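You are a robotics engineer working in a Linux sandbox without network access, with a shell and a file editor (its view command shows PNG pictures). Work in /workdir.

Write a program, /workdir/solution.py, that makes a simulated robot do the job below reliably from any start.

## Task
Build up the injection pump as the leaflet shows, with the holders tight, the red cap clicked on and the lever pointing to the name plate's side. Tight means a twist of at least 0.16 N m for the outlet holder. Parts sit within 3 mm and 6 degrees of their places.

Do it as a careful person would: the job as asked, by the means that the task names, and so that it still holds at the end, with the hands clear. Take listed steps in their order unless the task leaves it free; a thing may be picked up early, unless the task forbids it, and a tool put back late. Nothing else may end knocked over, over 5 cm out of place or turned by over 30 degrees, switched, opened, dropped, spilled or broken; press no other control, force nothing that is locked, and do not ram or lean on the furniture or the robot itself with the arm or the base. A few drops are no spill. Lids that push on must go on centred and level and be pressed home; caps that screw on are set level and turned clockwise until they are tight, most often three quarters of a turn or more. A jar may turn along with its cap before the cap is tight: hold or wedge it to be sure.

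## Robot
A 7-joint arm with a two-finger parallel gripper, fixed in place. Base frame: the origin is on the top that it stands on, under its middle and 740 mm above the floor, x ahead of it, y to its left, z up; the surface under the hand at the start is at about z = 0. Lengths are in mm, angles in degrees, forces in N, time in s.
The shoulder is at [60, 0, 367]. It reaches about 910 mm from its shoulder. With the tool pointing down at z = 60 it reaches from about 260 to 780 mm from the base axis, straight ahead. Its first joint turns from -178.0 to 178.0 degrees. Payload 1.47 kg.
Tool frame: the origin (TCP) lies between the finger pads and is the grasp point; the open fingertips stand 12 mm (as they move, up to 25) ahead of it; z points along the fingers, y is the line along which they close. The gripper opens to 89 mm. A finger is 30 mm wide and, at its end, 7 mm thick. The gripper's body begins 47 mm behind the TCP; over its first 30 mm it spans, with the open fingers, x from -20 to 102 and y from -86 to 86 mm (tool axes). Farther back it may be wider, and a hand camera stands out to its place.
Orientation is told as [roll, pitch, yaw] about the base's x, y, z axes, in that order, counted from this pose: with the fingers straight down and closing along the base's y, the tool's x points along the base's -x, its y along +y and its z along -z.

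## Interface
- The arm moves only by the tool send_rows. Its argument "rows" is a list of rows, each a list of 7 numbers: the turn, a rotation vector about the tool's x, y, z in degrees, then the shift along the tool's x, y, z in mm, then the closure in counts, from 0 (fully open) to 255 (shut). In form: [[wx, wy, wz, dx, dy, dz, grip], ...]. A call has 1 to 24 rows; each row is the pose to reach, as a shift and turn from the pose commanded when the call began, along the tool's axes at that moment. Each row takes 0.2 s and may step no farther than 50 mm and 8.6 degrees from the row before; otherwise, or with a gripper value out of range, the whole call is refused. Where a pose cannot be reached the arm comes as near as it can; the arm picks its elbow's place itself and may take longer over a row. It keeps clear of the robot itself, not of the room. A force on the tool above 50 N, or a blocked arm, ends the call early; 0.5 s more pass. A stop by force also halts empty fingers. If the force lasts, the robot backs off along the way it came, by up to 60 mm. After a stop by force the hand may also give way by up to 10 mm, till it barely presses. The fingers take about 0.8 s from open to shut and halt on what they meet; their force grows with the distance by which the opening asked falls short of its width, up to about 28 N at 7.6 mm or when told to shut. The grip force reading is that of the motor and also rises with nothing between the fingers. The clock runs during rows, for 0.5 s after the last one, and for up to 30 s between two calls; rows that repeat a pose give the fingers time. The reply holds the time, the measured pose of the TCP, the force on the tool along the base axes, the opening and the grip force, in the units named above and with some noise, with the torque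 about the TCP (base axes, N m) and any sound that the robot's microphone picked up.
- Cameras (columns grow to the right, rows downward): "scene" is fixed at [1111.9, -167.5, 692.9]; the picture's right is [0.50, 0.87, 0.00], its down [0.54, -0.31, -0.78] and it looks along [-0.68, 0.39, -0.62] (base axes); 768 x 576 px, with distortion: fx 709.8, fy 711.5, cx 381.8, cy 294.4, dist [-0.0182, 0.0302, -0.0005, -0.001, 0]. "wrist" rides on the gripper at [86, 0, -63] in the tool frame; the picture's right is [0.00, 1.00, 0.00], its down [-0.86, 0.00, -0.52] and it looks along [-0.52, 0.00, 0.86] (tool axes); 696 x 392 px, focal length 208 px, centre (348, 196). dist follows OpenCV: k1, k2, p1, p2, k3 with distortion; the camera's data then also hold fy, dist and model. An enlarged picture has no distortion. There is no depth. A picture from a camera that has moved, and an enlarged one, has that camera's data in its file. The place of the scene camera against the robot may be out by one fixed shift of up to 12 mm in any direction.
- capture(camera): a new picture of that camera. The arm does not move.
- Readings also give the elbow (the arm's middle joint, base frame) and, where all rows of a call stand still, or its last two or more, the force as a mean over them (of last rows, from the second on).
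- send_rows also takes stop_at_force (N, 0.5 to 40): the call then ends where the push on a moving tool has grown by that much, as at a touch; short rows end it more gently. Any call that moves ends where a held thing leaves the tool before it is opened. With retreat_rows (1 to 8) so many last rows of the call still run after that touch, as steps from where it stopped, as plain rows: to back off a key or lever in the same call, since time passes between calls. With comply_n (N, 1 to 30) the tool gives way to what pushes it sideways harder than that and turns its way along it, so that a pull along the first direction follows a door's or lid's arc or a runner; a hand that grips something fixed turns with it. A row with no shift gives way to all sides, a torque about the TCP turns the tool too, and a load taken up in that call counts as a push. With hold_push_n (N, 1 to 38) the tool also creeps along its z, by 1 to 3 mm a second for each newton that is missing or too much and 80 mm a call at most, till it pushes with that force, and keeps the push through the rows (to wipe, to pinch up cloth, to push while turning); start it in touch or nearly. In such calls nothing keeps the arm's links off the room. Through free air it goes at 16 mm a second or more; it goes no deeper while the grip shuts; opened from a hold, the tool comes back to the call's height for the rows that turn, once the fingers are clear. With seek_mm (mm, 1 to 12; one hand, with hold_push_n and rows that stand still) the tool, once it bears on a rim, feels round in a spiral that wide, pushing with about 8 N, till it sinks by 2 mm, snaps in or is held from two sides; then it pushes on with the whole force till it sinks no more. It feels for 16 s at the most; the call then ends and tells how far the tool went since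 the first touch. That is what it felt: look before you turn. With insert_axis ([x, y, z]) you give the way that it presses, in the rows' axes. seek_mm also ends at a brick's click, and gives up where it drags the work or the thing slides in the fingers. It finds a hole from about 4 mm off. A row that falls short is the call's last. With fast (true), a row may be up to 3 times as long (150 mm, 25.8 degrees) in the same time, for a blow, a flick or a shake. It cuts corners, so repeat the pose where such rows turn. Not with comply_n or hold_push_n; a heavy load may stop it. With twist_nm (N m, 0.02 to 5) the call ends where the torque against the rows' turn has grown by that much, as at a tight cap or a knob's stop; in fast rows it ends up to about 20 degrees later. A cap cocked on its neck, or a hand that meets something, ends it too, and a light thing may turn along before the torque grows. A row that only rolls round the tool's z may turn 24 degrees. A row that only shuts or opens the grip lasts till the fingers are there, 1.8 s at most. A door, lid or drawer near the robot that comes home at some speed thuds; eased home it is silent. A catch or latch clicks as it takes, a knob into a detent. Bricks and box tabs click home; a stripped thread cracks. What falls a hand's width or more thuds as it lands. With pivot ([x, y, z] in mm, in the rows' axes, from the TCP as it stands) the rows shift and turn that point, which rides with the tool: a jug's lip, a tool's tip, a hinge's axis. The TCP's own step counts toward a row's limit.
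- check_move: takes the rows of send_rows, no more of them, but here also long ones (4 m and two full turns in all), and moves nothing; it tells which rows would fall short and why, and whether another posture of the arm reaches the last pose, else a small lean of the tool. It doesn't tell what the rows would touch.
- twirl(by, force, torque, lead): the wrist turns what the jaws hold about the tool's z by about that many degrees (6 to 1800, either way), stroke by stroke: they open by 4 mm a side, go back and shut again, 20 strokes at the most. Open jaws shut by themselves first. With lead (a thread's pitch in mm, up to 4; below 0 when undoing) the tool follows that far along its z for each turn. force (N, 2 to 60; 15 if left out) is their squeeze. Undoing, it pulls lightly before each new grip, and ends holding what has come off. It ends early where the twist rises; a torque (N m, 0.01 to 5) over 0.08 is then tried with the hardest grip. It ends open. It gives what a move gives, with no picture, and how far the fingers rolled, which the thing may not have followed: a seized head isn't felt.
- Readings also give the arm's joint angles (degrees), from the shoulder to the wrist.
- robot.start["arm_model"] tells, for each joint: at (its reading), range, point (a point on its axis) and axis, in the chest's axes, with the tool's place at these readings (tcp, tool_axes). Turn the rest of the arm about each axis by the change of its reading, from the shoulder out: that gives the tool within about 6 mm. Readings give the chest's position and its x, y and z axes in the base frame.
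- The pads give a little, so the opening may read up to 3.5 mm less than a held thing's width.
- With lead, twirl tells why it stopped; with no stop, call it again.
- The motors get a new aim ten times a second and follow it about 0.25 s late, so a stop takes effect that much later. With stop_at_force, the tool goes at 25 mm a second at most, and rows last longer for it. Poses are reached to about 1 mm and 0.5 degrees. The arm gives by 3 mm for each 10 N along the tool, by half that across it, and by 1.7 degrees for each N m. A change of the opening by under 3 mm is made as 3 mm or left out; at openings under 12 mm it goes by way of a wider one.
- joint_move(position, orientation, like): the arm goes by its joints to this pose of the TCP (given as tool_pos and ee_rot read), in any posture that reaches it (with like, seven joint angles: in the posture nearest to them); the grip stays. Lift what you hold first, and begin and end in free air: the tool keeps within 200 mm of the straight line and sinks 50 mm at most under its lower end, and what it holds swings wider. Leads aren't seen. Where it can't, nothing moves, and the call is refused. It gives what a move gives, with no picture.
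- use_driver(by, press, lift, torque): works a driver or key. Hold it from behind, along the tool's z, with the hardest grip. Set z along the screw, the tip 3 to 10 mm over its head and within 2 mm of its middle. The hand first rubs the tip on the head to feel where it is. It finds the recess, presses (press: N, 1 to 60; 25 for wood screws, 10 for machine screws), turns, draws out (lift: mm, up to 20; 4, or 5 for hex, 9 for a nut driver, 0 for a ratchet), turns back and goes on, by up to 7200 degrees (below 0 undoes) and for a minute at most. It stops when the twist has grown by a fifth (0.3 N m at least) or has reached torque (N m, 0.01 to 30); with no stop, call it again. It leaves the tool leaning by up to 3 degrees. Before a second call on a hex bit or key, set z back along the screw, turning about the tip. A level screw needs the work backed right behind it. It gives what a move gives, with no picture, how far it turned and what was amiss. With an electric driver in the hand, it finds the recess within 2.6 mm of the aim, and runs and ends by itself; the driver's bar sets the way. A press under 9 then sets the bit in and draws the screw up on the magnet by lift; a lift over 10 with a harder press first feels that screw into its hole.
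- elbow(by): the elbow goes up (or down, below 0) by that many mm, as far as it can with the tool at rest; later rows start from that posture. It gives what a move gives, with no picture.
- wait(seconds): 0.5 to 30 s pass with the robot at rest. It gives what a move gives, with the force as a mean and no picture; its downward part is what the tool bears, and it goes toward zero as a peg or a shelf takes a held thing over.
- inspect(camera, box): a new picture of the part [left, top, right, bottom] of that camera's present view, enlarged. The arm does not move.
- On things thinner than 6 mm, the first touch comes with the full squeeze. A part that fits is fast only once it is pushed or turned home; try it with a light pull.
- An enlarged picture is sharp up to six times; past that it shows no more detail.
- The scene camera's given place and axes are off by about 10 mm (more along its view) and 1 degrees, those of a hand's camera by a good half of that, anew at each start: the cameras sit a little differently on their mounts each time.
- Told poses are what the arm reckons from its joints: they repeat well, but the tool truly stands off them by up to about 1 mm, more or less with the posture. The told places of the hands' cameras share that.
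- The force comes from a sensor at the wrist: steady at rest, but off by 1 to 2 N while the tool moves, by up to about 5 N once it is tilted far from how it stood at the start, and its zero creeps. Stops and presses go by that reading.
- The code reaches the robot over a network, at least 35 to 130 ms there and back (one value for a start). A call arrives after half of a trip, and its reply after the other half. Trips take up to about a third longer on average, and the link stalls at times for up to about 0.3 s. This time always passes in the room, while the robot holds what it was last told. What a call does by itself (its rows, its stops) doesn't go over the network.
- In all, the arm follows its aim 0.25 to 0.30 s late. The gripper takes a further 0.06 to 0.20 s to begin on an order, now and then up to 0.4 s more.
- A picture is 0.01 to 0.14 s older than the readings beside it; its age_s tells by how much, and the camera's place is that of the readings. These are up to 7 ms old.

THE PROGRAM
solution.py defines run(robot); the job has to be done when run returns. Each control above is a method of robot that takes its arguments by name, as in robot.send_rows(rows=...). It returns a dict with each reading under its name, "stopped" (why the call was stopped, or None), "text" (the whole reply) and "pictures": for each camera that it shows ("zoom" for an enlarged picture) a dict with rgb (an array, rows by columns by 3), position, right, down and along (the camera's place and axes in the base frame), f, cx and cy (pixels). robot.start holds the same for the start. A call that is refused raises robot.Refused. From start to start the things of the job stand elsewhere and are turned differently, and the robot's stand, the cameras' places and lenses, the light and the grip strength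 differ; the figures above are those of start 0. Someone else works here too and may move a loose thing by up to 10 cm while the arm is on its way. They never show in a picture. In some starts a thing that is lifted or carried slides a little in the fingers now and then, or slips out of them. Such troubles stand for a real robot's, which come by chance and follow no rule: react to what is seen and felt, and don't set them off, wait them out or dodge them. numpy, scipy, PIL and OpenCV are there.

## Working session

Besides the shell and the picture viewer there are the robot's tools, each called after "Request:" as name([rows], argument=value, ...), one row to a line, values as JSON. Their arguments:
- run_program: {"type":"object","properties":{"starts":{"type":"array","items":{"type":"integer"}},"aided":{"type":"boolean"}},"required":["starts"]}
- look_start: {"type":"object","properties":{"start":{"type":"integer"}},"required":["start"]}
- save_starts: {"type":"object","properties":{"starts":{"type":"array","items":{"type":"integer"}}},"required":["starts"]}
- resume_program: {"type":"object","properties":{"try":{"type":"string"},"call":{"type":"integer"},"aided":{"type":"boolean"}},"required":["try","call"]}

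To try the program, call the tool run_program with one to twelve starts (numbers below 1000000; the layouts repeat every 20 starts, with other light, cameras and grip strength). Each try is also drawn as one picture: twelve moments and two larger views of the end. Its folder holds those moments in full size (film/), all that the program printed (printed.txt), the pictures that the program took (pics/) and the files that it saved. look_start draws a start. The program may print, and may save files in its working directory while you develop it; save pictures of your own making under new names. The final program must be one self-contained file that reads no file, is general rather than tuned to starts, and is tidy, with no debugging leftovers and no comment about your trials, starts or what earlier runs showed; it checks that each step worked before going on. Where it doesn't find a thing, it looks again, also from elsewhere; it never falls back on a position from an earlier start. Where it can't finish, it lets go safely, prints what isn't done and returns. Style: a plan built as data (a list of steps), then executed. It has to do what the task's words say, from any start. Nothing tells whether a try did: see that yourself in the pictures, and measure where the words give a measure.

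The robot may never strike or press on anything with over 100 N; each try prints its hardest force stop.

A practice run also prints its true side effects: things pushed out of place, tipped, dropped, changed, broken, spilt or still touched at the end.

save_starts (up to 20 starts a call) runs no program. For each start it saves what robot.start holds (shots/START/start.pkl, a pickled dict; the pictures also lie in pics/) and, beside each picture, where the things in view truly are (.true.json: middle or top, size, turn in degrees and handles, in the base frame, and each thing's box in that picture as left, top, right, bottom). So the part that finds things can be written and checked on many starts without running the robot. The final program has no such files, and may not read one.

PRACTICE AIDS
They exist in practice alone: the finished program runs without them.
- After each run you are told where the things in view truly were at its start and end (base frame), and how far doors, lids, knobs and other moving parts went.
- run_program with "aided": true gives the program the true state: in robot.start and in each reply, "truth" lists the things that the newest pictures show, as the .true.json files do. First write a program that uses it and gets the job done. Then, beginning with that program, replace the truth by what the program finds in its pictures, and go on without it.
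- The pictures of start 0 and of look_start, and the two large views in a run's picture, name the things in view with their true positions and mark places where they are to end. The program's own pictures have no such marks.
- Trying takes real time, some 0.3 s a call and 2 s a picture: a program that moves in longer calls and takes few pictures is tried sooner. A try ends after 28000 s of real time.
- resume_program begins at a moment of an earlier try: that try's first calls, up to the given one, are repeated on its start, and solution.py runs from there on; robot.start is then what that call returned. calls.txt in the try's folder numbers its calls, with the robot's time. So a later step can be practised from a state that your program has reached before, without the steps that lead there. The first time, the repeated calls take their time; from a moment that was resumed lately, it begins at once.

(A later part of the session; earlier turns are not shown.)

```bash
cd /workdir; cat src/f_plan.py src/h_grips.py
```

```text
# ------------------------------------------------------------------ the job

@dataclass(eq=False)
class Step:
    """One part to fit. Its seat is in the pump's axes; finish tells what is done to it there."""
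    name: str
    kind: Kind
    seat: np.ndarray
    finish: str = "nothing"


PLAN = [Step(f"{kind.name} {number}", kind, shift(*port, height), finish)
        for kind, height, finish in ((ELEMENT, 68.7, "nothing"), (VALVE, 111.7, "nothing"), (SPRING, 132.7, "nothing"),
                                     (HOLDER, 100, "tighten"))
        for number, port in enumerate(PORTS, 1)]
PLAN += [Step("lever", LEVER, shift(*SHAFT, 71) @ turn("z", -90)),
         Step("red cap", CAP, shift(*NECK, 70.6), "press"),
         Step("dipstick", DIPSTICK, shift(*DIPSTICK_HOLE, 28))]


# ------------------------------------------------------ choosing the grips

LIFT = 70.0           # the hand comes down on a part, and leaves with it, over this height
LEAST_GAP = 0.8


@dataclass
class Hold:
    """A way to hold a part: the tool's pose in the part's axes."""
    cost: float
    tool: np.ndarray
    width: float


def pad_places(band, tilt):
    """Poses of the tool in the band's axes, with the pads further and less far over the band."""
    tip, facing = fingertip(band.width), turn("y", tilt) @ FINGERS_DOWN
    corners = carry(facing, grid((-PAD_HALF_WIDTH, PAD_HALF_WIDTH), [0], (tip - PAD_LENGTH, tip)))
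    side = 1 if facing[0, 2] > -1e-6 else -1
    for past, low in grid((3.5, 5, 7, 10, 15, 20, 26), (-9, -6, -4, -1, 2, 4, 6, 10, 16)):
        along = band.span[0] + low - corners[:, 2].min() if abs(tilt) <= 90 else band.span[1] - low - corners[:, 2].max()
        yield moved(facing, (side * (past - (side * corners[:, 0]).max()), 0, along))


@lru_cache(maxsize=None)
def holds(kind):
    """The holds in which the pads bear on a band and nothing else touches the part, the firmest first."""
    found = []
    for band in kind.bands:
        tip, jaws = fingertip(band.width), hand(band.width)
        axis = grid([0], [0], np.arange(*band.span, 0.5))
        for tilt in band.tilts:
            for place in pad_places(band, tilt):
                x, _, z = carry(inv(place), axis).T
                touching = (abs(x) < PAD_HALF_WIDTH - 1) & (z < tip - 1) & (z > tip - PAD_LENGTH + 3)
                contact = 0.5 * touching.sum()
                if contact < min(15 if kind.heavy else 5, np.ptp(band.span) - 1):
                    continue
                for spin in band.spins:
                    tool = band.frame @ turn("z", spin) @ place
                    body = carry(inv(tool), kind.shape.surface(3.0))
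                    gaps = jaws.distance(body, far=5)
                    if gaps.min() > -0.3 and (gaps[body[:, 2] < tip - PAD_LENGTH] > 2).all():
                        end_on = max(0, 1 - angle(tool[:3] @ (*EYE, 1) - kind.shape.middle, UP) / 30)
                        cost = ((60 if kind.heavy else 12) / contact + abs(x[touching].mean()) / 25 + 2.5 * end_on
                                + angle(tool[:3, 2], -UP) / 60 + (tip - z[touching].mean()) / 60 + band.price)
                        found.append(Hold(cost, tool, band.width))
    return sorted(found, key=lambda hold: hold.cost)


def pointing_at(point, spins, back):
    """Poses of the tool that point down at a point from so far back, upright and leaning every way."""
    leans = np.array([turn("ZYZ", (bearing, lean, spin - bearing)) for lean in (0, 7, 12, 17, 22, 28)
                      for spin in spins for bearing in range(0, 360 if lean else 1, 30)])
    return shift(*point) @ leans @ FINGERS_DOWN @ shift(z=-back)


def way_up(tools):
    """The steepest way up along which the pads slide past what is between them."""
    across = tools[..., :3, 1]
    return unit(UP - across * across[..., 2:])


@dataclass
class Approach:
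    """A working pose of the tool, and the posture in which the arm comes down to it."""
    cost: float
    tool: np.ndarray
    posture: np.ndarray
    opening: float
    rise: float

    @property
    def above(self):
        return moved(self.tool, self.rise * way_up(self.tool))


class Planner:
    """Finds how a part can be taken so that it can also be put where it is wanted."""

    def __init__(self, bench):
        self.bench, self.arm = bench, bench.arm
        self.failed, self.slid = [], []

    def gaps(self, tools, width, opening, rise, obstacles):
        """For each working pose, the hand's gaps above the bench and from things at several heights over it."""
        corners = np.vstack([Shape(piece).corners for size in (width, opening) for piece in hand(size).pieces])
        gaps = [np.where((tools[:, 2, 2] < 0.1) & (way_up(tools)[:, 2] > 0.7), carry(tools, corners)[..., 2].min(1), 0)]
        for height, size in ((0, opening), (0, width), (12, opening), (25, opening), (45, opening), (rise, opening)):
            live = np.min(gaps, 0) > LEAST_GAP
            gaps.append(np.zeros(len(tools)))
            if live.any():
                gaps[-1][live] = self.arm.room(moved(tools[live], height * way_up(tools[live])), size, obstacles)
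        return np.array(gaps)

    def approaches(self, tools, extra, width, rise, part=None, spare=0.4):
        """For each row of a table of working poses, the best approach to one of them, or None.

        Spare, from 0 to 1, is how much room is kept for what is not known yet.
        """
        flat, obstacles = tools.reshape(-1, 4, 4), self.bench.obstacles(but=part)
        costs, openings = np.full(len(flat), np.inf), np.zeros(len(flat))
        for slack, price in ((11, 0), (5, 1)) if width else ((0, 0),):
            rated = np.flatnonzero(np.repeat(costs.reshape(tools.shape[:2]).min(1) > 2.5, tools.shape[1]))
            opening = min(round(width + slack), int(FULL_OPENING))
            if len(rated):
                gaps = self.gaps(flat[rated], width, opening, rise, obstacles)
                cost = price + (1.2 / np.maximum(gaps, 0.1)).sum(0) + (angle(flat[rated, :3, 2], -UP) / 65) ** 2
                better = (gaps.min(0) > LEAST_GAP + spare) & (cost < costs[rated])
                costs[rated[better]], openings[rated[better]] = cost[better], opening
        costs += np.broadcast_to(extra, tools.shape[:2]).ravel()
        for other, price in self.failed:
            apart = norm(flat - other, axis=1)
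            costs[(apart[:, 3] < 25) & (apart[:, :3].max(1) < 0.2)] += price
        live, postures = np.flatnonzero(np.isfinite(costs)), np.zeros((len(flat), 7))
        if len(live):
            postures[live], efforts = self.arm.postures_for(moved(flat[live], rise * way_up(flat[live])), [flat[live]], spare)
            costs[live] += efforts / 500
        best = costs.reshape(tools.shape[:2]).argmin(1) + tools.shape[1] * np.arange(len(tools))
        return [Approach(costs[at], flat[at], postures[at], openings[at], rise) if np.isfinite(costs[at]) else None
                for at in best]

    def deliveries(self, kind, tools, width, goal, part=None, spare=1.0):
        """For each pose of the tool in the part's axes, the best approach that takes the part to the goal."""
        places = [(moved(pose @ spin, drop * UP), drop / 8 + (drop / 6) ** 2) for pose in goal.poses
                  for spin in kind.turns for drop in goal.drops]
        poses, extra = map(np.array, zip(*places))
        return self.approaches(poses @ tools[:, None], extra, width, goal.rise, part, spare)

    def pickup(self, part, goal, without=None):
        """The cheapest approach to a part from which it can be taken to the goal, and the width gripped."""
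        kind, without, best, better_than = part.kind, without or part, None, np.inf
        for width in (band.width for band in kind.bands):
            listed, batch = [hold for hold in holds(kind) if hold.width == width], 8 if kind.round else 60
            for first in range(0, len(listed), batch):
                if listed[first].cost + 2 > better_than:
                    break
                tools = np.array([hold.tool for hold in listed[first:first + batch]])
                picks = self.approaches(part.pose @ kind.turns @ tools[:, None], 0, width, LIFT, without)
                live = [at for at, pick in enumerate(picks) if pick]
                for at, put in zip(live, self.deliveries(kind, tools[live], width, goal, without) if live else []):
                    cost = listed[first + at].cost + picks[at].cost + (put.cost if put else np.inf)
                    if cost < better_than:
                        best, better_than = (replace(picks[at], cost=cost), width), cost
        return best

    def open_holds(self, part):
        """Some poses of the tool at a part that the bench itself leaves free, and the width that they grip."""
        for width in (band.width for band in part.kind.bands):
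            listed = np.array([hold.tool for hold in holds(part.kind) if hold.width == width])
            tools = (part.pose @ part.kind.turns @ listed[::7, None]).reshape(-1, 4, 4)
            tools = tools[self.gaps(tools, width, width, LIFT, [])[0] > LEAST_GAP]
            if len(tools):
                return tools, width
        raise Trouble(f"the {part.kind.name} cannot be gripped as it lies")

    def strokes(self, part):
        """Shifts that slide a part, with little rolling, to where it can be gripped; the best first."""
        axis, body = part.pose[:3, 2], carry(part.pose, part.shape.surface())
        lying, obstacles, rated = abs(axis[2]) < 0.9, self.bench.obstacles(but=part), []
        tools, width = self.open_holds(part)
        for spin, length in grid(range(0, 360, 15 if lying else 30), (20, 40, 70, 110, 160, 210)):
            stroke = length * turn("z", spin)[:3, :3] @ (unit(axis * (1, 1, 0)) if lying else (1, 0, 0))
            rolling = abs(np.sin(np.radians(spin))) if lying else 0
            path = body + spaced(0, 1, 10 / length)[:, None, None] * stroke
            on_bench = BENCH_TOP.distance(carry(inv(self.bench.pump.pose), path[-1] * (1, 1, 0)) - 15 * UP).max() < -14
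            gaps = distance(obstacles, path + 2 * UP).min(1)
            if on_bench and gaps.min() > min(gaps[0], 2) - 1:
                pick, = self.approaches(moved(tools, stroke)[None], 0, width, LIFT, part, spare=1)
                if pick:
                    repeats = sum(angle(stroke, earlier) < 30 for earlier in self.slid)
                    rated.append((pick.cost + repeats - gaps[-1] / 15 + length * (0.005 + 0.03 * rolling), stroke))
        return [stroke for _, stroke in sorted(rated, key=lambda pair: pair[0])]

    def sweep(self, thing, tools, opening, strokes):
        """An approach to one of the tool's poses at a thing, and the first of the strokes that it can make from there."""
        obstacles = self.bench.obstacles(but=thing)
        for stroke in strokes:
            usable = tools
            for share in spaced(0, 1, 40 / norm(stroke)):
                if len(usable):
                    usable = usable[self.arm.room(moved(usable, share * stroke - 4 * UP), opening, obstacles) > 1.5]
            if len(usable):
                usable = usable[np.isfinite(self.arm.postures_for(usable, [moved(usable, stroke)], 0)[1])]
            approach, = self.approaches(usable[None], 0, opening, LIFT, thing) if len(usable) else [None]
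            if approach:
                return replace(approach, opening=opening), stroke

    def drag(self, part):
        """A sweep that slides a part under the fingertips; they straddle a part that could roll."""
        axis, band, strokes = part.pose[:3, 2], part.kind.bands[0], self.strokes(part)
        if abs(axis[2]) < 0.9:
            spot, opening = part.pose[:3] @ (0, 0, np.mean(band.span), 1), round(0.55 * band.width)
            tools = pointing_at(spot, heading(axis) + np.array([0, 180]), fingertip(opening) + 0.42 * band.width)
        else:
            spot, opening = (*part.pose[:2, 3], carry(part.pose, part.shape.corners)[:, 2].max()), 0
            tools = pointing_at(spot, range(0, 360, 20), fingertip(opening))
        for aside in ([0], [-7, 7], [-13, 13]):
            if sweep := self.sweep(part, np.vstack([tools @ shift(x) for x in aside]), opening, strokes):
                return sweep

    def push_block(self, part):
        """A sweep that pushes the block a little away from a part close beside it."""
        block = self.bench.block
        place = carry(inv(block.pose), part.middle[None])[0]
        apart = (np.clip(place, BLOCK.low, BLOCK.high) - place)[:2]
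        axis = abs(apart).argmax()
        frame = block.pose @ turn("z", 90 * axis + 180 * (apart[axis] < 0))
        way, body = frame[:3, 0], carry(block.pose, BLOCK.surface())
        others = [thing for thing in self.bench.obstacles(but=block)
                  if thing is not part and not (thing.kind and thing.middle[2] > BLOCK.high[2])]
        strokes = [length * way for length in (44, 34, 26) if distance(others, body + length * way).min() > 1]
        for tip in carry(frame, grid([-BLOCK.high[axis] - 25], (0, -25, 25), (34, 40))) if 1 < norm(apart) < 60 else []:
            sweep = self.sweep(block, pointing_at(tip, heading(way) + np.array([0, 180]), fingertip(0)), 0, strokes)
            if sweep:
                return sweep


@dataclass
class Goal:
    """Poses for a part, any of which will do; it may be let go from the heights in drops."""
    poses: list
    drops: tuple = (0,)
    rise: float = LIFT
```

```bash
cd /workdir; cat src/i_fitter.py
```

```text
# ---------------------------------------------------------- doing the job

class Handler:
    """Takes parts and puts them down."""

    def __init__(self, bench):
        self.bench, self.arm, self.camera = bench, bench.arm, bench.camera
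        self.planner = Planner(bench)
        self.held_width, self.block_moved = None, False
        self.chance = np.random.default_rng(0)

    def reach(self, approach):
        """Takes the tool to the place above a working pose."""
        if not self.arm.travel(approach.above, approach.posture):
            self.planner.failed.append((approach.tool, np.inf))
            raise Trouble("no way leads there")

    def descend(self, tool):
        """Brings the empty hand down to a working pose, and gives up at a touch."""
        start = self.arm.pose
        for height, stride in ((8, 10), (0, 2)):
            goal = moved(tool, height * way_up(tool))
            if self.arm.line(goal, stride, stop_at_force=10) and norm(between(self.arm.pose, tool)[:3]) > 2.5:
                self.planner.failed.append((tool, 5))
                self.arm.line(start)
                raise Trouble("the hand met something on its way down")
            if not self.arm.reading["stopped"]:
                self.arm.trim(goal)

    def leave(self, opening, rise):
        """Lets go and draws the hand up."""
        self.arm.held = None
        self.arm.grip(opening)
        self.arm.line(moved(self.arm.pose, rise * way_up(self.arm.pose)), 10)

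    def grips_well(self):
        return -4.5 < self.arm.reading["grip_width"] - self.held_width < 2

    def check_grip(self):
        if not self.grips_well():
            raise Trouble("the part is not in the hand")

    def take(self, part, approach, width):
        """Takes a part; tells whether it did, which it does not where things have moved."""
        bench, hold = self.bench, inv(part.pose) @ approach.tool
        self.arm.grip(approach.opening)
        self.reach(approach)
        if not bench.measure(part):
            bench.loose.remove(part)
            bench.look_for_missing(part.middle)
            return False
        tool = part.pose @ hold
        if self.planner.gaps(tool[None], width, approach.opening, LIFT, bench.obstacles(but=part)).min() < LEAST_GAP:
            return False
        self.descend(tool)
        self.arm.grip(0)
        bench.loose.remove(part)
        self.arm.held, self.held_width = replace(part, pose=inv(self.arm.pose) @ part.pose), width
        self.arm.held.pose = moved(self.arm.held.pose, (0, (inv(hold) - self.arm.held.pose)[1, 3], 0))
        note("grip", width, self.arm.reading["grip_width"], between(self.arm.pose, tool))  #DBG
        self.check_grip()
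        if self.arm.line(moved(self.arm.pose, LIFT * way_up(tool)), 8, stop_at_force=25, comply_n=3):
            self.leave(approach.opening, LIFT)
            raise Trouble("the part did not come up with the hand")
        self.check_grip()
        return True

    def bring(self, goal):
        """Carries the held part to above the goal; gives the approach and the pose that it will give the part."""
        arm = self.arm
        for _ in range(6):
            planned = arm.held.pose
            approach, = self.planner.deliveries(arm.held.kind, inv(planned)[None], self.held_width, goal, spare=0)
            if not approach:
                break
            note("bring %.1f tilt %.0f" % (approach.cost, angle(approach.tool[:3, 2], -UP)), approach.posture.round())  #DBG
            if not arm.travel(approach.above, approach.posture):
                self.planner.failed.append((approach.tool, np.inf))
                continue
            self.check_grip()
            if not self.bench.measure_load():
                raise Trouble("the part has shifted in the hand")
            aim = approach.tool @ planned
            tool = aim @ inv(arm.held.pose)
            gaps = self.planner.gaps(tool[None], self.held_width, approach.opening, goal.rise, self.bench.obstacles())
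            if gaps.min() > LEAST_GAP and norm(between(tool, approach.tool)[3:]) < 12:
                return approach, aim
        raise Trouble("the part cannot be put in place as it is held")

    def lower(self, aim, start, force=8.0):
        """Lowers the held part toward a pose, gently from the height start; gives the height that is left."""
        tool = aim @ inv(self.arm.held.pose)
        if not self.arm.line(moved(tool, start * UP), 8, stop_at_force=force):
            self.arm.trim(moved(tool, start * UP))
            self.arm.line(tool, 2, stop_at_force=force, comply_n=2)
        self.check_grip()
        note("lower", (self.arm.reading["stopped"] or "")[:30], self.arm.pose[:3, 3] - tool[:3, 3], self.arm.reading["contact_force"])  #DBG
        return self.arm.pose[2, 3] - tool[2, 3]

    def set_down(self, goal):
        """Puts the held part on the bench and looks how it has come to rest."""
        approach, aim = self.bring(goal)
        self.lower(aim, 8, force=5)
        part = self.arm.held
        self.leave(approach.opening, approach.rise)
        part.pose = grounded(part.shape, aim)
        self.bench.loose.append(part)
        self.bench.examine(part)

    def resting_poses(self, kind, *others):
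        """Poses for a part on free spots of the bench, each way of lying or standing in turn."""
        spots = list(self.bench.free_spots())[:2]
        for pose in [kind.rests[0], *(rest for rest in kind.rests[1:] if abs(rest[2, 2]) < 0.7), *others]:
            spins = range(0, 360 if kind.shows_turn(pose) else 1, 45)
            for spot in spots:
                yield from spun(kind.shape, moved(pose, (spot - Thing(kind.shape, pose).middle) * (1, 1, 0)), spins)

    def plan_relay(self, part, goal):
        """A place on the bench to take a part to: one from which it can go on to the goal, else a more upright one."""
        moves = []
        for drops, pose in product(((0,), (7, 13)), self.resting_poses(part.kind, grounded(part.shape, part.pose))):
            stop = Goal([pose], drops)
            if pickup := self.planner.pickup(part, stop):
                if self.planner.pickup(replace(part, pose=pose), goal, without=part):
                    return part, pickup, stop
                moves.append((pose[2, 2] - max(drops) / 40 + self.chance.uniform(0, 0.2), (part, pickup, stop)))
        return best_of(moves)[1]

    def neighbours(self, part):
        """The other parts that lie near it on the bench, the nearest first."""
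        others = sorted(self.bench.loose, key=lambda other: norm(other.middle - part.middle))[1:]
        return [other for other in others if norm(other.middle - part.middle) < 130 and other.middle[2] < 35]

    def plan_clearing(self, part):
        """A way to take a neighbour of the part out of its way."""
        for other in self.neighbours(part):
            stop = Goal(list(self.resting_poses(other.kind))[:8])
            if pickup := stop.poses and self.planner.pickup(other, stop):
                return other, pickup, stop

    def plan_move(self, parts, goal):
        """The next part to move, how to take it and where it goes: to the goal if that can be."""
        for part in parts:
            pickup = self.planner.pickup(part, goal)
            if pickup:
                return part, pickup, goal
        for part in parts:
            move = self.plan_relay(part, goal) or self.plan_clearing(part)
            if move:
                return move

    def slide(self, approach, stroke, press=0):
        """Makes a stroke along the bench with the fingertips, which may press on what is under them."""
        arm = self.arm
        note("drag", press, stroke.round(), approach.tool[:3, 3], approach.tool[:3, 2])  #DBG
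        self.planner.slid.append(stroke)
        arm.grip(approach.opening)
        self.reach(approach)
        self.descend(moved(approach.tool, (10 if press else 0) * UP))
        if press:
            arm.line(moved(approach.tool, -12 * UP), 2, stop_at_force=0.8 * press)
            arm.send([np.zeros(6)] * 8, hold_push_n=press, insert_axis=arm.downward)
        arm.line(moved(arm.pose, stroke), 2, stop_at_force=press + 15)
        note("dragged", arm.pose[:3, 3] - approach.tool[:3, 3], arm.reading["contact_force"], arm.reading["stopped"])  #DBG
        self.leave(approach.opening, LIFT)
        arm.grip(FULL_OPENING / 2)

    def make_room(self, parts):
        """Slides one of the parts, which cannot be gripped where they are, or what hems it in.

        The block is moved once at most.
        """
        for part in parts + self.neighbours(parts[0]):
            if not self.block_moved and (sweep := self.planner.push_block(part)):
                self.slide(*sweep)
                self.block_moved = True
                return self.bench.survey()
            if sweep := self.planner.drag(part):
                self.slide(*sweep, press=14 if part.kind.heavy else 6)
                self.bench.loose.remove(part)
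                return self.bench.look_for_missing(part.middle + sweep[1] / 2)
        raise Trouble(f"the {parts[0].kind.name} cannot be gripped where it is")

    def fetch(self, kind, goal):
        """Ends with a part of this kind in the hand, held so that it can be taken to the goal."""
        for _ in range(10):
            parts = [part for part in self.bench.loose if part.kind is kind]
            if not parts:
                raise Trouble(f"no {kind.name} is to be seen")
            move = self.plan_move(sorted(parts, key=lambda part: abs(norm(part.middle[:2]) - 480)), goal)
            if not move:
                self.make_room(parts)
                continue
            part, pickup, stop = move
            note("take", part.kind.name, part.middle.round(), "direct" if stop is goal else "RELAY", "cost %.1f tilt %.0f/%.0f w%.0f" % (pickup[0].cost, angle(pickup[0].tool[:3, 2], -UP), angle(pickup[0].tool[:3, 2], -part.pose[:3, 2]), pickup[1]))  #DBG
            if self.take(part, *pickup):
                if stop is goal:
                    return
                self.set_down(stop)
        raise Trouble(f"the {kind.name} could not be taken")

    def free_hand(self):
        """Leaves the hand empty and above the bench, with any part that it held put down."""
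        arm = self.arm
        if arm.held and self.grips_well():
            poses = list(self.resting_poses(arm.held.kind))
            try:
                return self.set_down(Goal(poses[::max(1, len(poses) // 12)], (0, 6)))
            except Trouble:
                if self.grips_well():
                    arm.line(moved(arm.pose, -arm.pose[2, 3] * UP), 8, stop_at_force=5)
        if arm.held:
            self.leave(arm.width + 8, 50)


class Fitter(Handler):
    """Carries out the steps of the plan."""
    HOLDER_TORQUE = 0.25
    PLAY = 2.3  # a part that is seen less than this above its place is in it
    ATTEMPTS = 6

    def __init__(self, bench):
        super().__init__(bench)
        self.done = set()

    def feel_in(self, aim):
        """Feels for the seat with a part that has met its rim; gives the height that is left."""
        arm = self.arm
        arm.send([np.zeros(6)] * 6, hold_push_n=6, seek_mm=3, insert_axis=arm.downward)
        self.check_grip()
        note("seek", arm.reading["stopped"], (arm.pose @ arm.held.pose)[:3, 3] - aim[:3, 3])  #DBG
        self.bench.measure_load()
        return (arm.pose @ arm.held.pose)[2, 3] - aim[2, 3]

    def insert(self, step, goal):
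        """Sets the held part into its seat and lets go of it."""
        kind, bench = step.kind, self.bench
        seat = bench.pump.pose @ step.seat
        for _ in range(4):
            approach, aim = self.bring(goal)
            drop = aim[2, 3] - seat[2, 3]
            aim = bench.pump_from_here(seat[:3, 3] + kind.entry * UP) @ inv(bench.pump.pose) @ aim
            if self.lower(aim, kind.entry + 4 - drop) < 2.5 or self.feel_in(aim) + drop < max(kind.drops) + 2.5:
                return self.leave(approach.opening, max(approach.rise, 60))
            self.arm.line(moved(self.arm.pose, (approach.above[2, 3] - self.arm.pose[2, 3]) * UP), 8)
        raise Trouble(f"the {kind.name} does not go in")

    def look_at_seat(self, step):
        """How surely the step's part shows in its seat from here, and its pose in the seat's axes."""
        kind, bench = step.kind, self.bench
        seat = bench.pump_from_here((bench.pump.pose @ step.seat)[:3, 3] + kind.entry * UP) @ step.seat
        view = self.camera.picture(seat[:3, 3] + (kind.shape.high[2] - 8) * UP, 32)
        covers, fits = bench.covers(but=bench.fitted.get(step)), []
        heights = np.r_[0, np.arange(-10 if kind.heavy else -3, min(kind.entry, 18), 0.5)]
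        for rises, leans, doubt in (([0], [0], 0), (heights, [0], 0), (heights, steps_to(12, 3), 0.08)):
            poses = about_middle(kind.shape, seat, twist(grid([0], [0], rises, leans, leans, [0])))
            guess = likeliest(view, kind.shape, poses, covers)
            share, pose = refine([view], kind.shape, guess, (0.7, 0.7, 1, 1.5, 1.5, 2), covers)
            fits.append((share - doubt, pose))
        share, pose = best_of(fits)
        seen = evidence(view, Thing(kind.shape, pose, kind), covers)
        note("seated %.2f" % share, between(seat, pose), "e %.2f c %.2f slant %.0f" % (seen.edges, seen.colour, angle(view.eye - seat[:3, 3], UP)))  #DBG
        if seen.colour < 0.15 or seen.edges < 0.35 or norm(between(seat, pose)[:2]) > 4:
            share = 0
        return share * min(1, angle(view.eye - seat[:3, 3], UP) / 18), inv(seat) @ pose

    def face_seat(self, step):
        spot = self.bench.at(*step.seat[:3, 3] + 30 * UP)
        if not self.camera.face(spot, 230, slants=(34, 48, 22), side=-self.bench.pump.pose[:3, 1]):
            raise Trouble("the pump cannot be looked over")

    def book(self, step, share, offset):
        """Books the step's part as it was seen in its seat, or as missing there."""
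        bench = self.bench
        bench.fitted.pop(step, None)
        if share > 0.5:
            offset = shift(z=offset[2, 3]) if angle(offset[:3, 2], UP) < 4 else offset
            part = bench.fitted[step] = Thing(step.kind.shape, bench.pump.pose @ step.seat @ offset, step.kind)
            bench.loose = [other for other in bench.loose if norm(other.middle - part.middle) > 10]
        if share <= 0.5 or not self.is_home(step):
            self.done.discard(step)

    def check_seat(self, step):
        """Looks at the step's part from here, and from the side where that leaves a doubt."""
        looks = [self.look_at_seat(step)]
        if looks[0][0] < 0.68:
            self.face_seat(step)
            looks.append(self.look_at_seat(step))
        self.book(step, *best_of(looks))

    def height(self, step):
        """How far any of the step's part stands above where the plan sets it."""
        if step not in self.bench.fitted:
            raise Trouble(f"the {step.kind.name} is not in its seat")
        points, seat = step.kind.shape.surface(), self.bench.pump.pose @ step.seat
        return (carry(self.bench.fitted[step].pose, points) - carry(seat, points))[:, 2].max()

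    def is_home(self, step):
        return self.height(step) < (-5 if step.finish == "tighten" else self.PLAY)

    def work_on_top(self, step, depth, width):
        """Takes the tool above a part in its seat, pointing down; gives the approach that puts the fingertips at a depth."""
        top = self.bench.pump.pose @ step.seat @ shift(z=step.kind.shape.high[2] - depth + fingertip(width))
        tools = np.array([top @ turn("z", spin) @ FINGERS_DOWN for spin in range(0, 360, 30)])
        approach, = self.planner.approaches(tools[None], 0, width, 45, self.bench.fitted[step])
        if not approach:
            raise Trouble(f"the top of the {step.kind.name} is out of reach")
        self.reach(approach)
        return approach

    def press(self, step, force):
        """Pushes a part home with the shut fingertips, till it clicks or bears the force."""
        arm, height = self.arm, self.height(step)
        arm.grip(0)
        approach = self.work_on_top(step, -height, 0)
        tool = self.bench.pump_from_here(approach.tool[:3, 3]) @ inv(self.bench.pump.pose) @ approach.tool
        self.descend(moved(tool, 4 * UP))
        for depth in (height + 0.35 * force, height + 0.6 * force):
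            stopped = arm.line(moved(tool, -depth * UP), 1, stop_at_force=force)
            note("press", arm.pose[:3, 3] - tool[:3, 3], arm.reading["contact_force"], stopped, arm.reading.get("heard"))  #DBG
            if stopped or "snap" in str(arm.reading.get("heard")):
                break
        arm.line(moved(tool, 55 * UP), 10)
        arm.grip(50)
        self.check_seat(step)

    def tighten(self, step):
        """Screws a holder down by its hexagon."""
        height = self.height(step)
        self.arm.grip(44)
        approach = self.work_on_top(step, 32 - height, 33)
        self.descend(self.bench.pump_from_here(approach.tool[:3, 3]) @ inv(self.bench.pump.pose) @ approach.tool)
        for _ in range(3):
            reply = self.arm.call("twirl", by=1800, force=25, torque=self.HOLDER_TORQUE, lead=1.5)
            note("twirl", reply["stopped"], reply["fingers rolled"], reply["strokes"], reply["torque"])  #DBG
            if reply["stopped"]:
                break
        self.leave(44, 70)
        self.check_seat(step)
        if "torque" not in (reply["stopped"] or ""):
            raise Trouble("the holder does not get tight")

    def place(self, step):
        kind, seat = step.kind, self.bench.pump.pose @ step.seat
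        goal = Goal([seat], kind.drops, kind.entry + 22)
        self.fetch(kind, goal)
        self.insert(step, goal)
        self.check_seat(step)

    def carry_out(self, step):
        """Fits the step's part; one that sticks above its place is taken out and set in again."""
        for _ in range(3):
            if step not in self.bench.fitted:
                self.place(step)
            if step.finish == "press" or self.height(step) >= self.PLAY:
                self.press(step, 40 if step.finish == "press" else 15)
            if self.height(step) < self.PLAY:
                break
            self.bench.loose.append(self.bench.fitted.pop(step))
        if step.finish == "tighten":
            self.tighten(step)
        if not self.is_home(step):
            raise Trouble(f"the {step.kind.name} is not home")
        self.done.add(step)
        self.planner = Planner(self.bench)

    def review(self):
        """Looks the pump over: is the topmost part in each place still there, or the next one there already?"""
        bench = self.bench
        for place in sorted({tuple(step.seat[:2, 3]) for step in PLAN}):
            stack = [step for step in PLAN if tuple(step.seat[:2, 3]) == place]
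            count = sum(step in bench.fitted for step in stack)
            self.face_seat(stack[max(count - 1, 0)])
            for step in stack[:count + 1][::-1]:
                self.book(step, *self.look_at_seat(step))
                if step in bench.fitted:
                    break

    def recover(self):
        """After a trouble: frees the hand and finds out anew where things are."""
        where = self.arm.pose[:3, 3] * (1, 1, 0)
        self.free_hand()
        if distance([self.bench.pump], where + 30 * UP, far=100) < 60:
            self.review()
        self.bench.look_for_missing(where)

    def next_step(self):
        return next((step for step in PLAN if step not in self.done), None)

    def work(self):
        """Carries out the steps in their order; one that goes wrong is tried again."""
        troubles, troubled = dict.fromkeys(PLAN, 0), False
        while (step := self.next_step()) and troubles[step] < self.ATTEMPTS:
            try:
                if not self.bench.block:
                    self.bench.explore()
                elif troubled:
                    self.recover()
                else:
                    note("==", step.name, "t=%.0f" % self.arm.reading["time"])  #DBG
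                    snap(self)  #DBG
                    self.carry_out(step)
                if not self.next_step():
                    self.review()
                troubled = False
            except (Trouble, self.arm.robot.Refused) as trouble:
                print(f"{step.name}: {trouble}")
                note("TROUBLE", trouble)  #DBG
                troubles[step] += 1
                troubled = True


def run(robot):
    fitter = Fitter(Bench(robot))
    fitter.work()
    fitter.free_hand()
    undone = [step.name for step in PLAN if step not in fitter.done]
    print(f"Not done: {', '.join(undone)}." if undone else "The pump is built up.")
```

```bash
cd /workdir; cat src/d_models.py; cat final.sh build.sh; cat ed.py
```

```text
# ------------------------------------------------- the pump and its bench
# Pump axes: the origin is on the bench under the middle port, x points to the
# governor's end, and the name plate is on the side of -y.

PORTS = [(-58, 0), (0, 0), (58, 0)]
NECK, SHAFT, DIPSTICK_HOLE = (128, 20), (128, -22), (-112, 0)
PUMP = Shape(
    Box((-130, 154), (-57, 57), (0, 6)), Box((-84, 92), (-35, 35), (6, 55)), Box((-87, 87), (-23, 23), (55, 94)),
    Box((-76, 76), (-28, -23), (60, 88)), Box((92, 150), (-41, 41), (6, 66)), Box((-132, -90), (-24, 24), (6, 66)),
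    Box((-146, -132), (-24, 24), (10, 58)),
    *(cylinder(5.5, 6, 11, (x, y)) for x in (-120.5, 143.5) for y in (-47, 47)),
    *(Lathe([(0, 94), (13.5, 94), (13.5, 104.8), (12.3, 106), (9.25, 106), (8.25, 105), (0, 105)], port)
      for port in PORTS),
    Lathe([(0, 66), (14.5, 66), (14.5, 70.6), (10, 70.6), (10, 79.8), (8.8, 81), (6.4, 81), (0, 76)], NECK),
    cylinder(9, 66, 71, SHAFT, exact=True), Box((124, 132), (-26, -18), (71, 85.7), exact=True),
    Lathe([(0, 65), (4.87, 66), (0, 66)], DIPSTICK_HOLE))
PUMP_MARKS = Shape(*(piece for piece in PUMP.pieces if piece.exact))
BENCH_TOP = Box((-240, 440), (-425, 330), (-30, 0))
NEIGHBOUR = Shape(Box((-460, -243), (-80, 30), (0, 8)), Box((-440, -252), (-72, 22), (0, 105)),
                  *(Box((-660, -220), (108 + 0.6 * z, 420), (z, z + 30)) for z in range(0, 270, 30)),
                  Box((-900, 900), (420, 900), (0, 900)))
SHEET = Shape(Box((-210, 210), (0, 297), (-1, 0), exact=True))
SHEET_AND_PROP = Shape(Box((-213, 213), (-1.5, 300), (-60, 2)), Box((-213, 213), (60, 200), (-170, -60)))
SHEET_LEAN = shift(z=11) @ turn("x", 59)


def ring_mark(radius, height, at):
    return Lathe([(0, height - 0.5), (radius, height), (0, height)], at)


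BLOCK = Shape(Box((-75, 75), (-95, 95), (0, 46), exact=True), ring_mark(4, 46, (0, -75)),
              *(ring_mark(9, 46, (x, 75)) for x in (-50, 0, 50)))
WOOD = (0.25, -0.33)


# --------------------------------------------------------------- the parts
# Every part has its origin at its lower end and z upward, as it sits in the pump.

@dataclass(eq=False)
class Band:
    """A place to grip: the pads close along the frame's y and touch along its z, over the span."""
    width: float
    span: tuple
    frame: np.ndarray = field(default_factory=shift)
    spins: tuple = (0,)
    tilts: range = range(-180, 180, 15)
    price: float = 0.0  # for a grip that is less sure than it looks


@dataclass(eq=False)
class Kind:
    name: str
    shape: Shape
    tint: tuple          # log(red / green) and log(blue / green), less those of the bench
    rests: list          # its pose in each way in which it lies or stands, the usual one first
    bands: list
    drops: tuple         # from these heights above its seat it is guided home
    entry: float         # this high above its seat it first meets the pump
    round: bool = True
    heavy: bool = False
    coiled: bool = False  # its outline does not show how it leans
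    odds: float = 0.6     # how a match with one of its unusual rests counts against one with the usual
    accent: object = None  # a small piece whose colour gives the part away

    @property
    def turns(self):
        """The turns about its own axis that leave it looking the same."""
        return np.array([turn("z", spin) for spin in range(0, 360 if self.round else 1, 15)])

    def shows_turn(self, rest):
        """Whether it looks different at this rest once it is turned on the spot."""
        return not self.round or abs(rest[2, 2]) < 0.999


def resting(tilt, height, roll=0):
    return shift(z=height) @ turn("xy", (roll, tilt))


def end_to_end(length, lean):
    """The grip on both ends of a part that lies with its top this many degrees below the level."""
    return Band(length + 0.4, (-2, 2), shift(z=length / 2) @ turn("x", 90 + lean), range(0, 360, 180), range(-60, 61, 10))


ELEMENT = Kind(
    "pumping element",
    Shape(Lathe([(0, 0), (4, 0), (4, 11), (8, 11), (8, 37.5), (11.5, 37.5), (11.5, 51.4), (10.9, 52), (5.75, 52),
                 (4.75, 51), (4.75, 41), (0, 41)])),
    (0, 0), [resting(0, 0), resting(180, 52), resting(82.5, 6.5)],
    [Band(23, (37.5, 51.4)), Band(16, (11, 37.5))], drops=(0, 4, 9, 15), entry=38)
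COPPER_RING = Kind("sealing ring", Shape(Lathe([(11.5, 9.8), (11.5, 11.2)])), (0.7, -0.25), [], [], drops=(), entry=0)
VALVE = Kind(
    "delivery valve",
    Shape(Lathe([(0, 0), (4.4, 0), (4.4, 9), (11.5, 9), (11.5, 12), (11.5, 20.4), (10.9, 21), (4.7, 21), (4.7, 30.5),
                 (3.2, 32), (0, 32)])),
    (0, 0), [resting(90, 11.5), resting(51.7, 3.4), resting(124, 21), resting(0, 0), resting(180, 32)],
    [Band(23, (9, 20.4))], drops=(0, 2, 4), entry=9, accent=COPPER_RING)
SPRING = Kind(
    "delivery spring", Shape(Lathe([(5.2, 0.7), (7.7, 0.7), (7.7, 21.5), (5.2, 21.5), (5.2, 0.7)])),
    (-0.35, 0.4), [resting(0, 0), resting(90, 7.8)], [Band(15.6, (0, 21))], drops=(0, 2, 4), entry=11, coiled=True)
HOLDER = Kind(
    "outlet holder",
    Shape(Lathe([(0, 30), (13.85, 30), (13.85, 1), (14.85, 0), (16.8, 0), (16.8, 39), (14.8, 41), (0, 41)]),
          cylinder(15.3, 41, 68), Lathe([(0, 68), (6.9, 68), (6.9, 77), (5.5, 80), (0, 80)])),
    (0.1, -0.42), [resting(96.6, 21), resting(90, 16.8), resting(0, 0)],
    [Band(33.6, (0, 39)), end_to_end(80, 6.6)], drops=(0,), entry=54, heavy=True)
CAP = Kind(
    "red cap", Shape(Lathe([(0, 15), (10, 15), (10, 0), (14.5, 0), (14.5, 17), (12.5, 19), (0, 19)])),
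    (0.7, 0), [resting(0, 0), resting(180, 19), resting(90, 14.5)], [Band(29, (0, 17))], drops=(0, 2), entry=11, odds=2)
LEVER = Kind(
    "lever",
    Shape(Lathe([(0, 0.3), (11, 0.3), (11, 12.9), (10.4, 13.5), (0, 13.5)]),
          Box((-4.8, 4.8), (-4.8, 4.8), (13.4, 13.5), exact=True),
          Box((9, 44.8), (-5, 5), (1, 6), exact=True), Box((9, 43.8), (-4, 4), (0, 7), exact=True),
          cylinder(3, 7, 12, (40, 0)), Lathe([(0, 12.15), (4.8, 12.45), (3, 16), (0, 16)], (40, 0))),
    (0, 0), [resting(0, 0), resting(182.7, 14), resting(7.8, 11, roll=90), resting(7.8, 11, roll=-90)],
    [Band(22, (0, 13), spins=range(0, 360, 30), tilts=range(-45, 46, 15)),
     Band(10, (-14, 14), shift(28, 0, 3.5) @ turn("y", 90), range(0, 360, 180)),
     Band(56.6, (1, 12), shift(16.9), (-97, -83, 83, 97), price=4)], drops=(0, 3, 6), entry=16, round=False)
DIPSTICK = Kind(
    "dipstick",
    Shape(Lathe([(0, 0), (1.8, 0), (3, 1.2), (0, 1.2)]), cylinder(3, 1.2, 38),
          Lathe([(0, 38), (8, 38), (8, 41), (6.5, 41), (6.5, 62), (4.5, 64), (0, 64)])),
    (0.2, -1.15), [resting(93.7, 10.2), resting(0, 8), resting(180, 64)],
    [Band(13, (43, 62)), Band(6, (2, 36)), end_to_end(64, 3.7)], drops=(0, 2, 4), entry=38)
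KINDS = [ELEMENT, VALVE, SPRING, HOLDER, CAP, LEVER, DIPSTICK]
STATIONS = [(kind, shift(x, y, z)) for kind, y, z in ((VALVE, 25, 37), (SPRING, -25, 46)) for x in (-50, 0, 50)]
cd /workdir; python - <<'PY'
import glob,re
parts=[''.join(l for l in open(f) if '#DBG' not in l).strip('\n') for f in sorted(glob.glob('src/[a-y]_*.py'))]
open('solution.py','w').write('\n\n\n'.join(parts)+'\n')
PY
python -c "import solution"; wc solution.py; grep -n -E 'note\(|snap\(|LOG' solution.py; awk 'length>125{print FILENAME": "FNR": "length}' solution.py
cd /workdir; cat src/[a-y]_*.py dbg.py rec.py ${1:-exp.py} > solution.py; python -c "import solution"
def sub(f,a,b,n=1):
    s=open('src/'+f).read();assert s.count(a)==n,(f,a,s.count(a));open('src/'+f,'w').write(s.replace(a,b))
def cut(f,a,b,new):
    """replace from the start of a up to the start of b"""
    s=open('src/'+f).read();assert s.count(a)==1,(f,a,s.count(a));i=s.index(a);j=s.index(b,i+1) if b else len(s);open('src/'+f,'w').write(s[:i]+new+s[j:])
```

```bash
cd /workdir; ls runs | tail -30; grep -n -A40 '== dipstick' runs/045_start410/log.txt | cut -c1-200 | head -80; ls runs/045_start410 runs/045_start419
```

```text
040_start401
040_start402
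040_start403
040_start404
040_start405
041_start406
041_start407
041_start408
041_start409
041_start410
041_start411
041_start412
041_start413
041_start414
041_start415
041_start416
041_start417
042_start412
043_start412
044_start412
045_start407
045_start410
045_start418
045_start419
045_start420
045_start421
045_start422
045_start423
045_start424
045_start425
196: 572 == dipstick t=1258
197- 572 drag 0 [-29. -33.   0.] [329.59 757.32  55.41] [ 0.23  0.41 -0.88]
198- 583 dragged [-26.19 -30.52   6.89] [4.1, 4.9, 5.6] None
199- 590 leaflet 0.97
200- 594 block 1.42 0.62
201- 634 examine dipstick [360. 733.   8.] 94 -> ('dipstick', '94', array([ 1.2, -0.2,  0. ])) 
202- 634 take dipstick [361. 733.   8.] RELAY cost 7.0 tilt 25/93 w64
203- 638 measure 0.88 [-0.11 -0.22 -0.22  0.04  0.2   0.  ]
204- 645 grip 64.4 64.0 [-0.02 -0.31 -0.01  0.21 -0.07  0.08]
205- 646 bring 1.0 tilt 10 [  78.   10.   -0.  153.   34.   18. -104.]
206- 650 load [0.86 0.86] [ 2.13 -0.17 -0.04 -0.05 -1.09 -0.48]
207- 652 lower  [-0.13  0.44  0.2 ] [-0.5, 0.2, 0.1]
208- 657 examine dipstick [137. 344.   8.] 94 -> ('dipstick', '94', array([-8.7,  6. , -0.2])) 
209- 657 take dipstick [129. 350.   8.] RELAY cost 3.5 tilt 4/90 w6
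210- 661 measure 0.91 [ 0.24  0.38  0.52 -0.02 -0.08 -0.  ]
211- 670 grip 6 6.0 [-0.43  0.2   0.3  -0.12 -0.1   0.31]
212- 671 bring 0.8 tilt 4 [ 56.  37.  -0. 106.  -1.  33.  11.]
213- 675 load [0.8 0.8] [ 0.1  -0.13 -0.21 -0.09  0.06 -0.  ]
214- 678 lower  [ 0.   -0.58  0.17] [-0.2, 0.0, 0.6]
215- 683 examine dipstick [378. 471.   9.] 94 -> ('dipstick', '94', array([ 2. , -0.4, -0.5])) 
216- 683 take dipstick [380. 471.   8.] RELAY cost 3.6 tilt 4/90 w6
217- 687 measure 0.83 [-0.15 -0.39  0.08  0.07  0.12  0.01]
218- 692 grip 6 6.0 [ 0.41  0.31 -0.04 -0.   -0.08 -0.16]
219- 693 bring 0.9 tilt 4 [ 76.   6.   3. 156.  -2.  22.  -9.]
220- 696 load [0.81 0.81] [ 0.75  0.24 -0.26  0.34 -0.18  0.  ]
221- 698 lower  [ 0.17 -0.44  0.04] [-0.4, -0.6, 0.5]
222- 703 examine dipstick [123. 329.   9.] 94 -> ('dipstick', '94', array([-2.2,  0.1, -0.5])) 
223- 703 take dipstick [121. 330.   8.] RELAY cost 3.3 tilt 4/90 w6
224- 707 measure 0.80 [-0.31  0.28 -0.05 -0.2   0.31 -0.01]
225- 713 grip 6 6.0 [-0.64  0.23 -0.45 -0.01 -0.11 -0.09]
226- 714 bring 0.7 tilt 4 [ 63.  22.   0. 130.  -3.  31. -24.]
227- 717 load [0.85 0.85] [ 0.87  0.24 -0.51  0.27 -0.49 -0.  ]
228- 722 lower stopped in row 6: the force on [-1.13 -0.8  -0.48] [-0.5, -0.5, 0.8]
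229- 727 examine dipstick [265. 414.   9.] 94 -> ('dipstick', '94', array([-0.9, -0.6, -0.4])) 
230- 727 take dipstick [264. 414.   8.] RELAY cost 3.3 tilt 4/90 w6
231- 731 measure 0.81 [-0.25  0.09  0.15  0.26  0.27  0.02]
232- 738 grip 6 6.0 [ 0.6  -0.28 -0.26 -0.11 -0.34 -0.07]
233- 741 TROUBLE the part did not come up with the hand
234- 747 examine dipstick [270. 399.   8.] 94 -> ('dipstick', '94', array([ 0.1,  0.1, -0. ])) 
235: 747 == dipstick t=1698
236- 747 take dipstick [270. 399.   8.] RELAY cost 3.4 tilt 4/90 w6
237- 751 measure 0.78 [-0.34 -0.36 -0.02 -0.73  0.34 -0.05]
238- 754 grip 6 6.0 [ 0.25  0.3   0.42 -0.08  0.17  0.35]
239- 755 bring 0.7 tilt 4 [ 74.  25.   1. 127.   6.  26. 116.]
240- 758 load [0.81 0.81] [ 0.44  0.14 -0.45 -0.21  0.14 -0.  ]
241- 760 lower  [-0.03  0.27 -0.07] [-0.4, -0.2, 0.6]
242- 765 examine dipstick [194. 457.   9.] 94 -> ('dipstick', '94', array([ 2.5,  1.8, -0.5])) 
243- 765 take dipstick [196. 459.   8.] RELAY cost 3.4 tilt 4/90 w6
244- 769 measure 0.82 [-0.18 -0.49 -0.63 -0.07  0.31 -0.  ]
245- 774 grip 6 6.0 [-0.17 -0.18 -0.49 -0.11  0.28 -0.17]
246- 775 bring 0.8 tilt 4 [  54.   21.   -1.  135.   -8.   23. -116.]
247- 779 load [0.79 0.79] [ 0.08  0.1   0.25  0.28  0.06 -0.  ]
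248- 782 lower  [-0.08 -1.11 -0.48] [0.0, -0.4, 0.8]
249- 787 examine dipstick [321. 358.   9.] 94 -> ('dipstick', '94', array([-0.1, -0.7, -0.4])) 
250- 787 take dipstick [321. 357.   8.] RELAY cost 3.4 tilt 4/90 w6
251- 791 measure 0.78 [0.11 0.41 0.19 0.09 0.12 0.01]
252- 794 grip 6 6.0 [-0.18  0.07 -0.06 -0.29  0.31  0.1 ]
253- 795 bring 0.8 tilt 4 [ 78.   8.   1. 153.  12.  19.  68.]
254- 797 TROUBLE the arm was stopped on its way: the held thing left the tool; the commanded pose is now the measured one
255- 805 examine dipstick [145. 343.   8.] 93 -> ('dipstick', '94', array([ 0.1, -0.7,  0. ])) 
256: 805 == dipstick t=1882
257- 805 take dipstick [145. 342.   8.] RELAY cost 3.4 tilt 4/90 w6
258- 809 measure 0.78 [-0.17  0.36 -0.29  0.14  0.33  0.01]
259- 816 grip 6 6.0 [ 0.12  0.66  0.25 -0.1   0.13 -0.03]
260- 817 bring 0.7 tilt 4 [ 62.  24.  -2. 127.  -5.  30. -66.]
261- 818 TROUBLE the arm was stopped on its way: the held thing left the tool; the commanded pose is now the measured one
262- 826 examine dipstick [232. 402.   8.] 94 -> ('dipstick', '94', array([-0. ,  0.2,  0.1])) 
263: 826 == dipstick t=1948
264- 826 take dipstick [232. 402.   8.] RELAY cost 3.5 tilt 4/90 w6
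265- 831 measure 0.93 [ 0.35 -0.07 -0.1  -0.    0.06 -0.  ]
266- 838 grip 6 6.0 [-0.26 -0.06 -0.1  -0.07 -0.11 -0.4 ]
267- 839 bring 0.7 tilt 4 [ 80.   8.  -0. 157.   4.  12. -14.]
268- 843 load [0.84 0.84] [ 0.3  -0.07 -0.3   0.19 -0.13 -0.  ]
269- 846 lower  [-0.08  0.36  0.15] [0.0, 0.2, 0.4]
270- 851 examine dipstick [123. 329.   9.] 94 -> ('dipstick', '94', array([ 3. ,  0.3, -0.5])) 
271- 851 take dipstick [126. 330.   8.] RELAY cost 3.4 tilt 4/90 w6
272- 855 measure 0.93 [ 0.01 -0.15 -0.09 -0.02  0.15 -0.  ]
273- 864 grip 6 6.0 [-0.53 -0.2  -0.66 -0.    0.01  0.01]
274- 865 bring 0.8 tilt 4 [ 78.  23. -14. 130.   7.  32. 151.]
275- 869 load [0.72 0.72] [ 0.94 -0.06  0.44  0.1  -0.6   0.  ]
runs/045_start410:
bench.pkl
calls.txt
film
film.png
log.txt
pics
printed.txt
record.pkl
solution.py
state1018.pkl
state118.pkl
state143.pkl
state165.pkl
state190.pkl
state218.pkl
state244.pkl
state269.pkl
state292.pkl
state317.pkl
state342.pkl
state387.pkl
state434.pkl
state451.pkl
state501.pkl
state527.pkl
state572.pkl
state747.pkl
state805.pkl
state826.pkl
state900.pkl

runs/045_start419:
bench.pkl
calls.txt
film
film.png
log.txt
pics
printed.txt
record.pkl
solution.py
state1023.pkl
state113.pkl
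state132.pkl
state158.pkl
state181.pkl
state205.pkl
state231.pkl
state254.pkl
state277.pkl
state299.pkl
state327.pkl
state352.pkl
state396.pkl
state459.pkl
state525.pkl
state550.pkl
state591.pkl
state659.pkl
state703.pkl
state821.pkl
```

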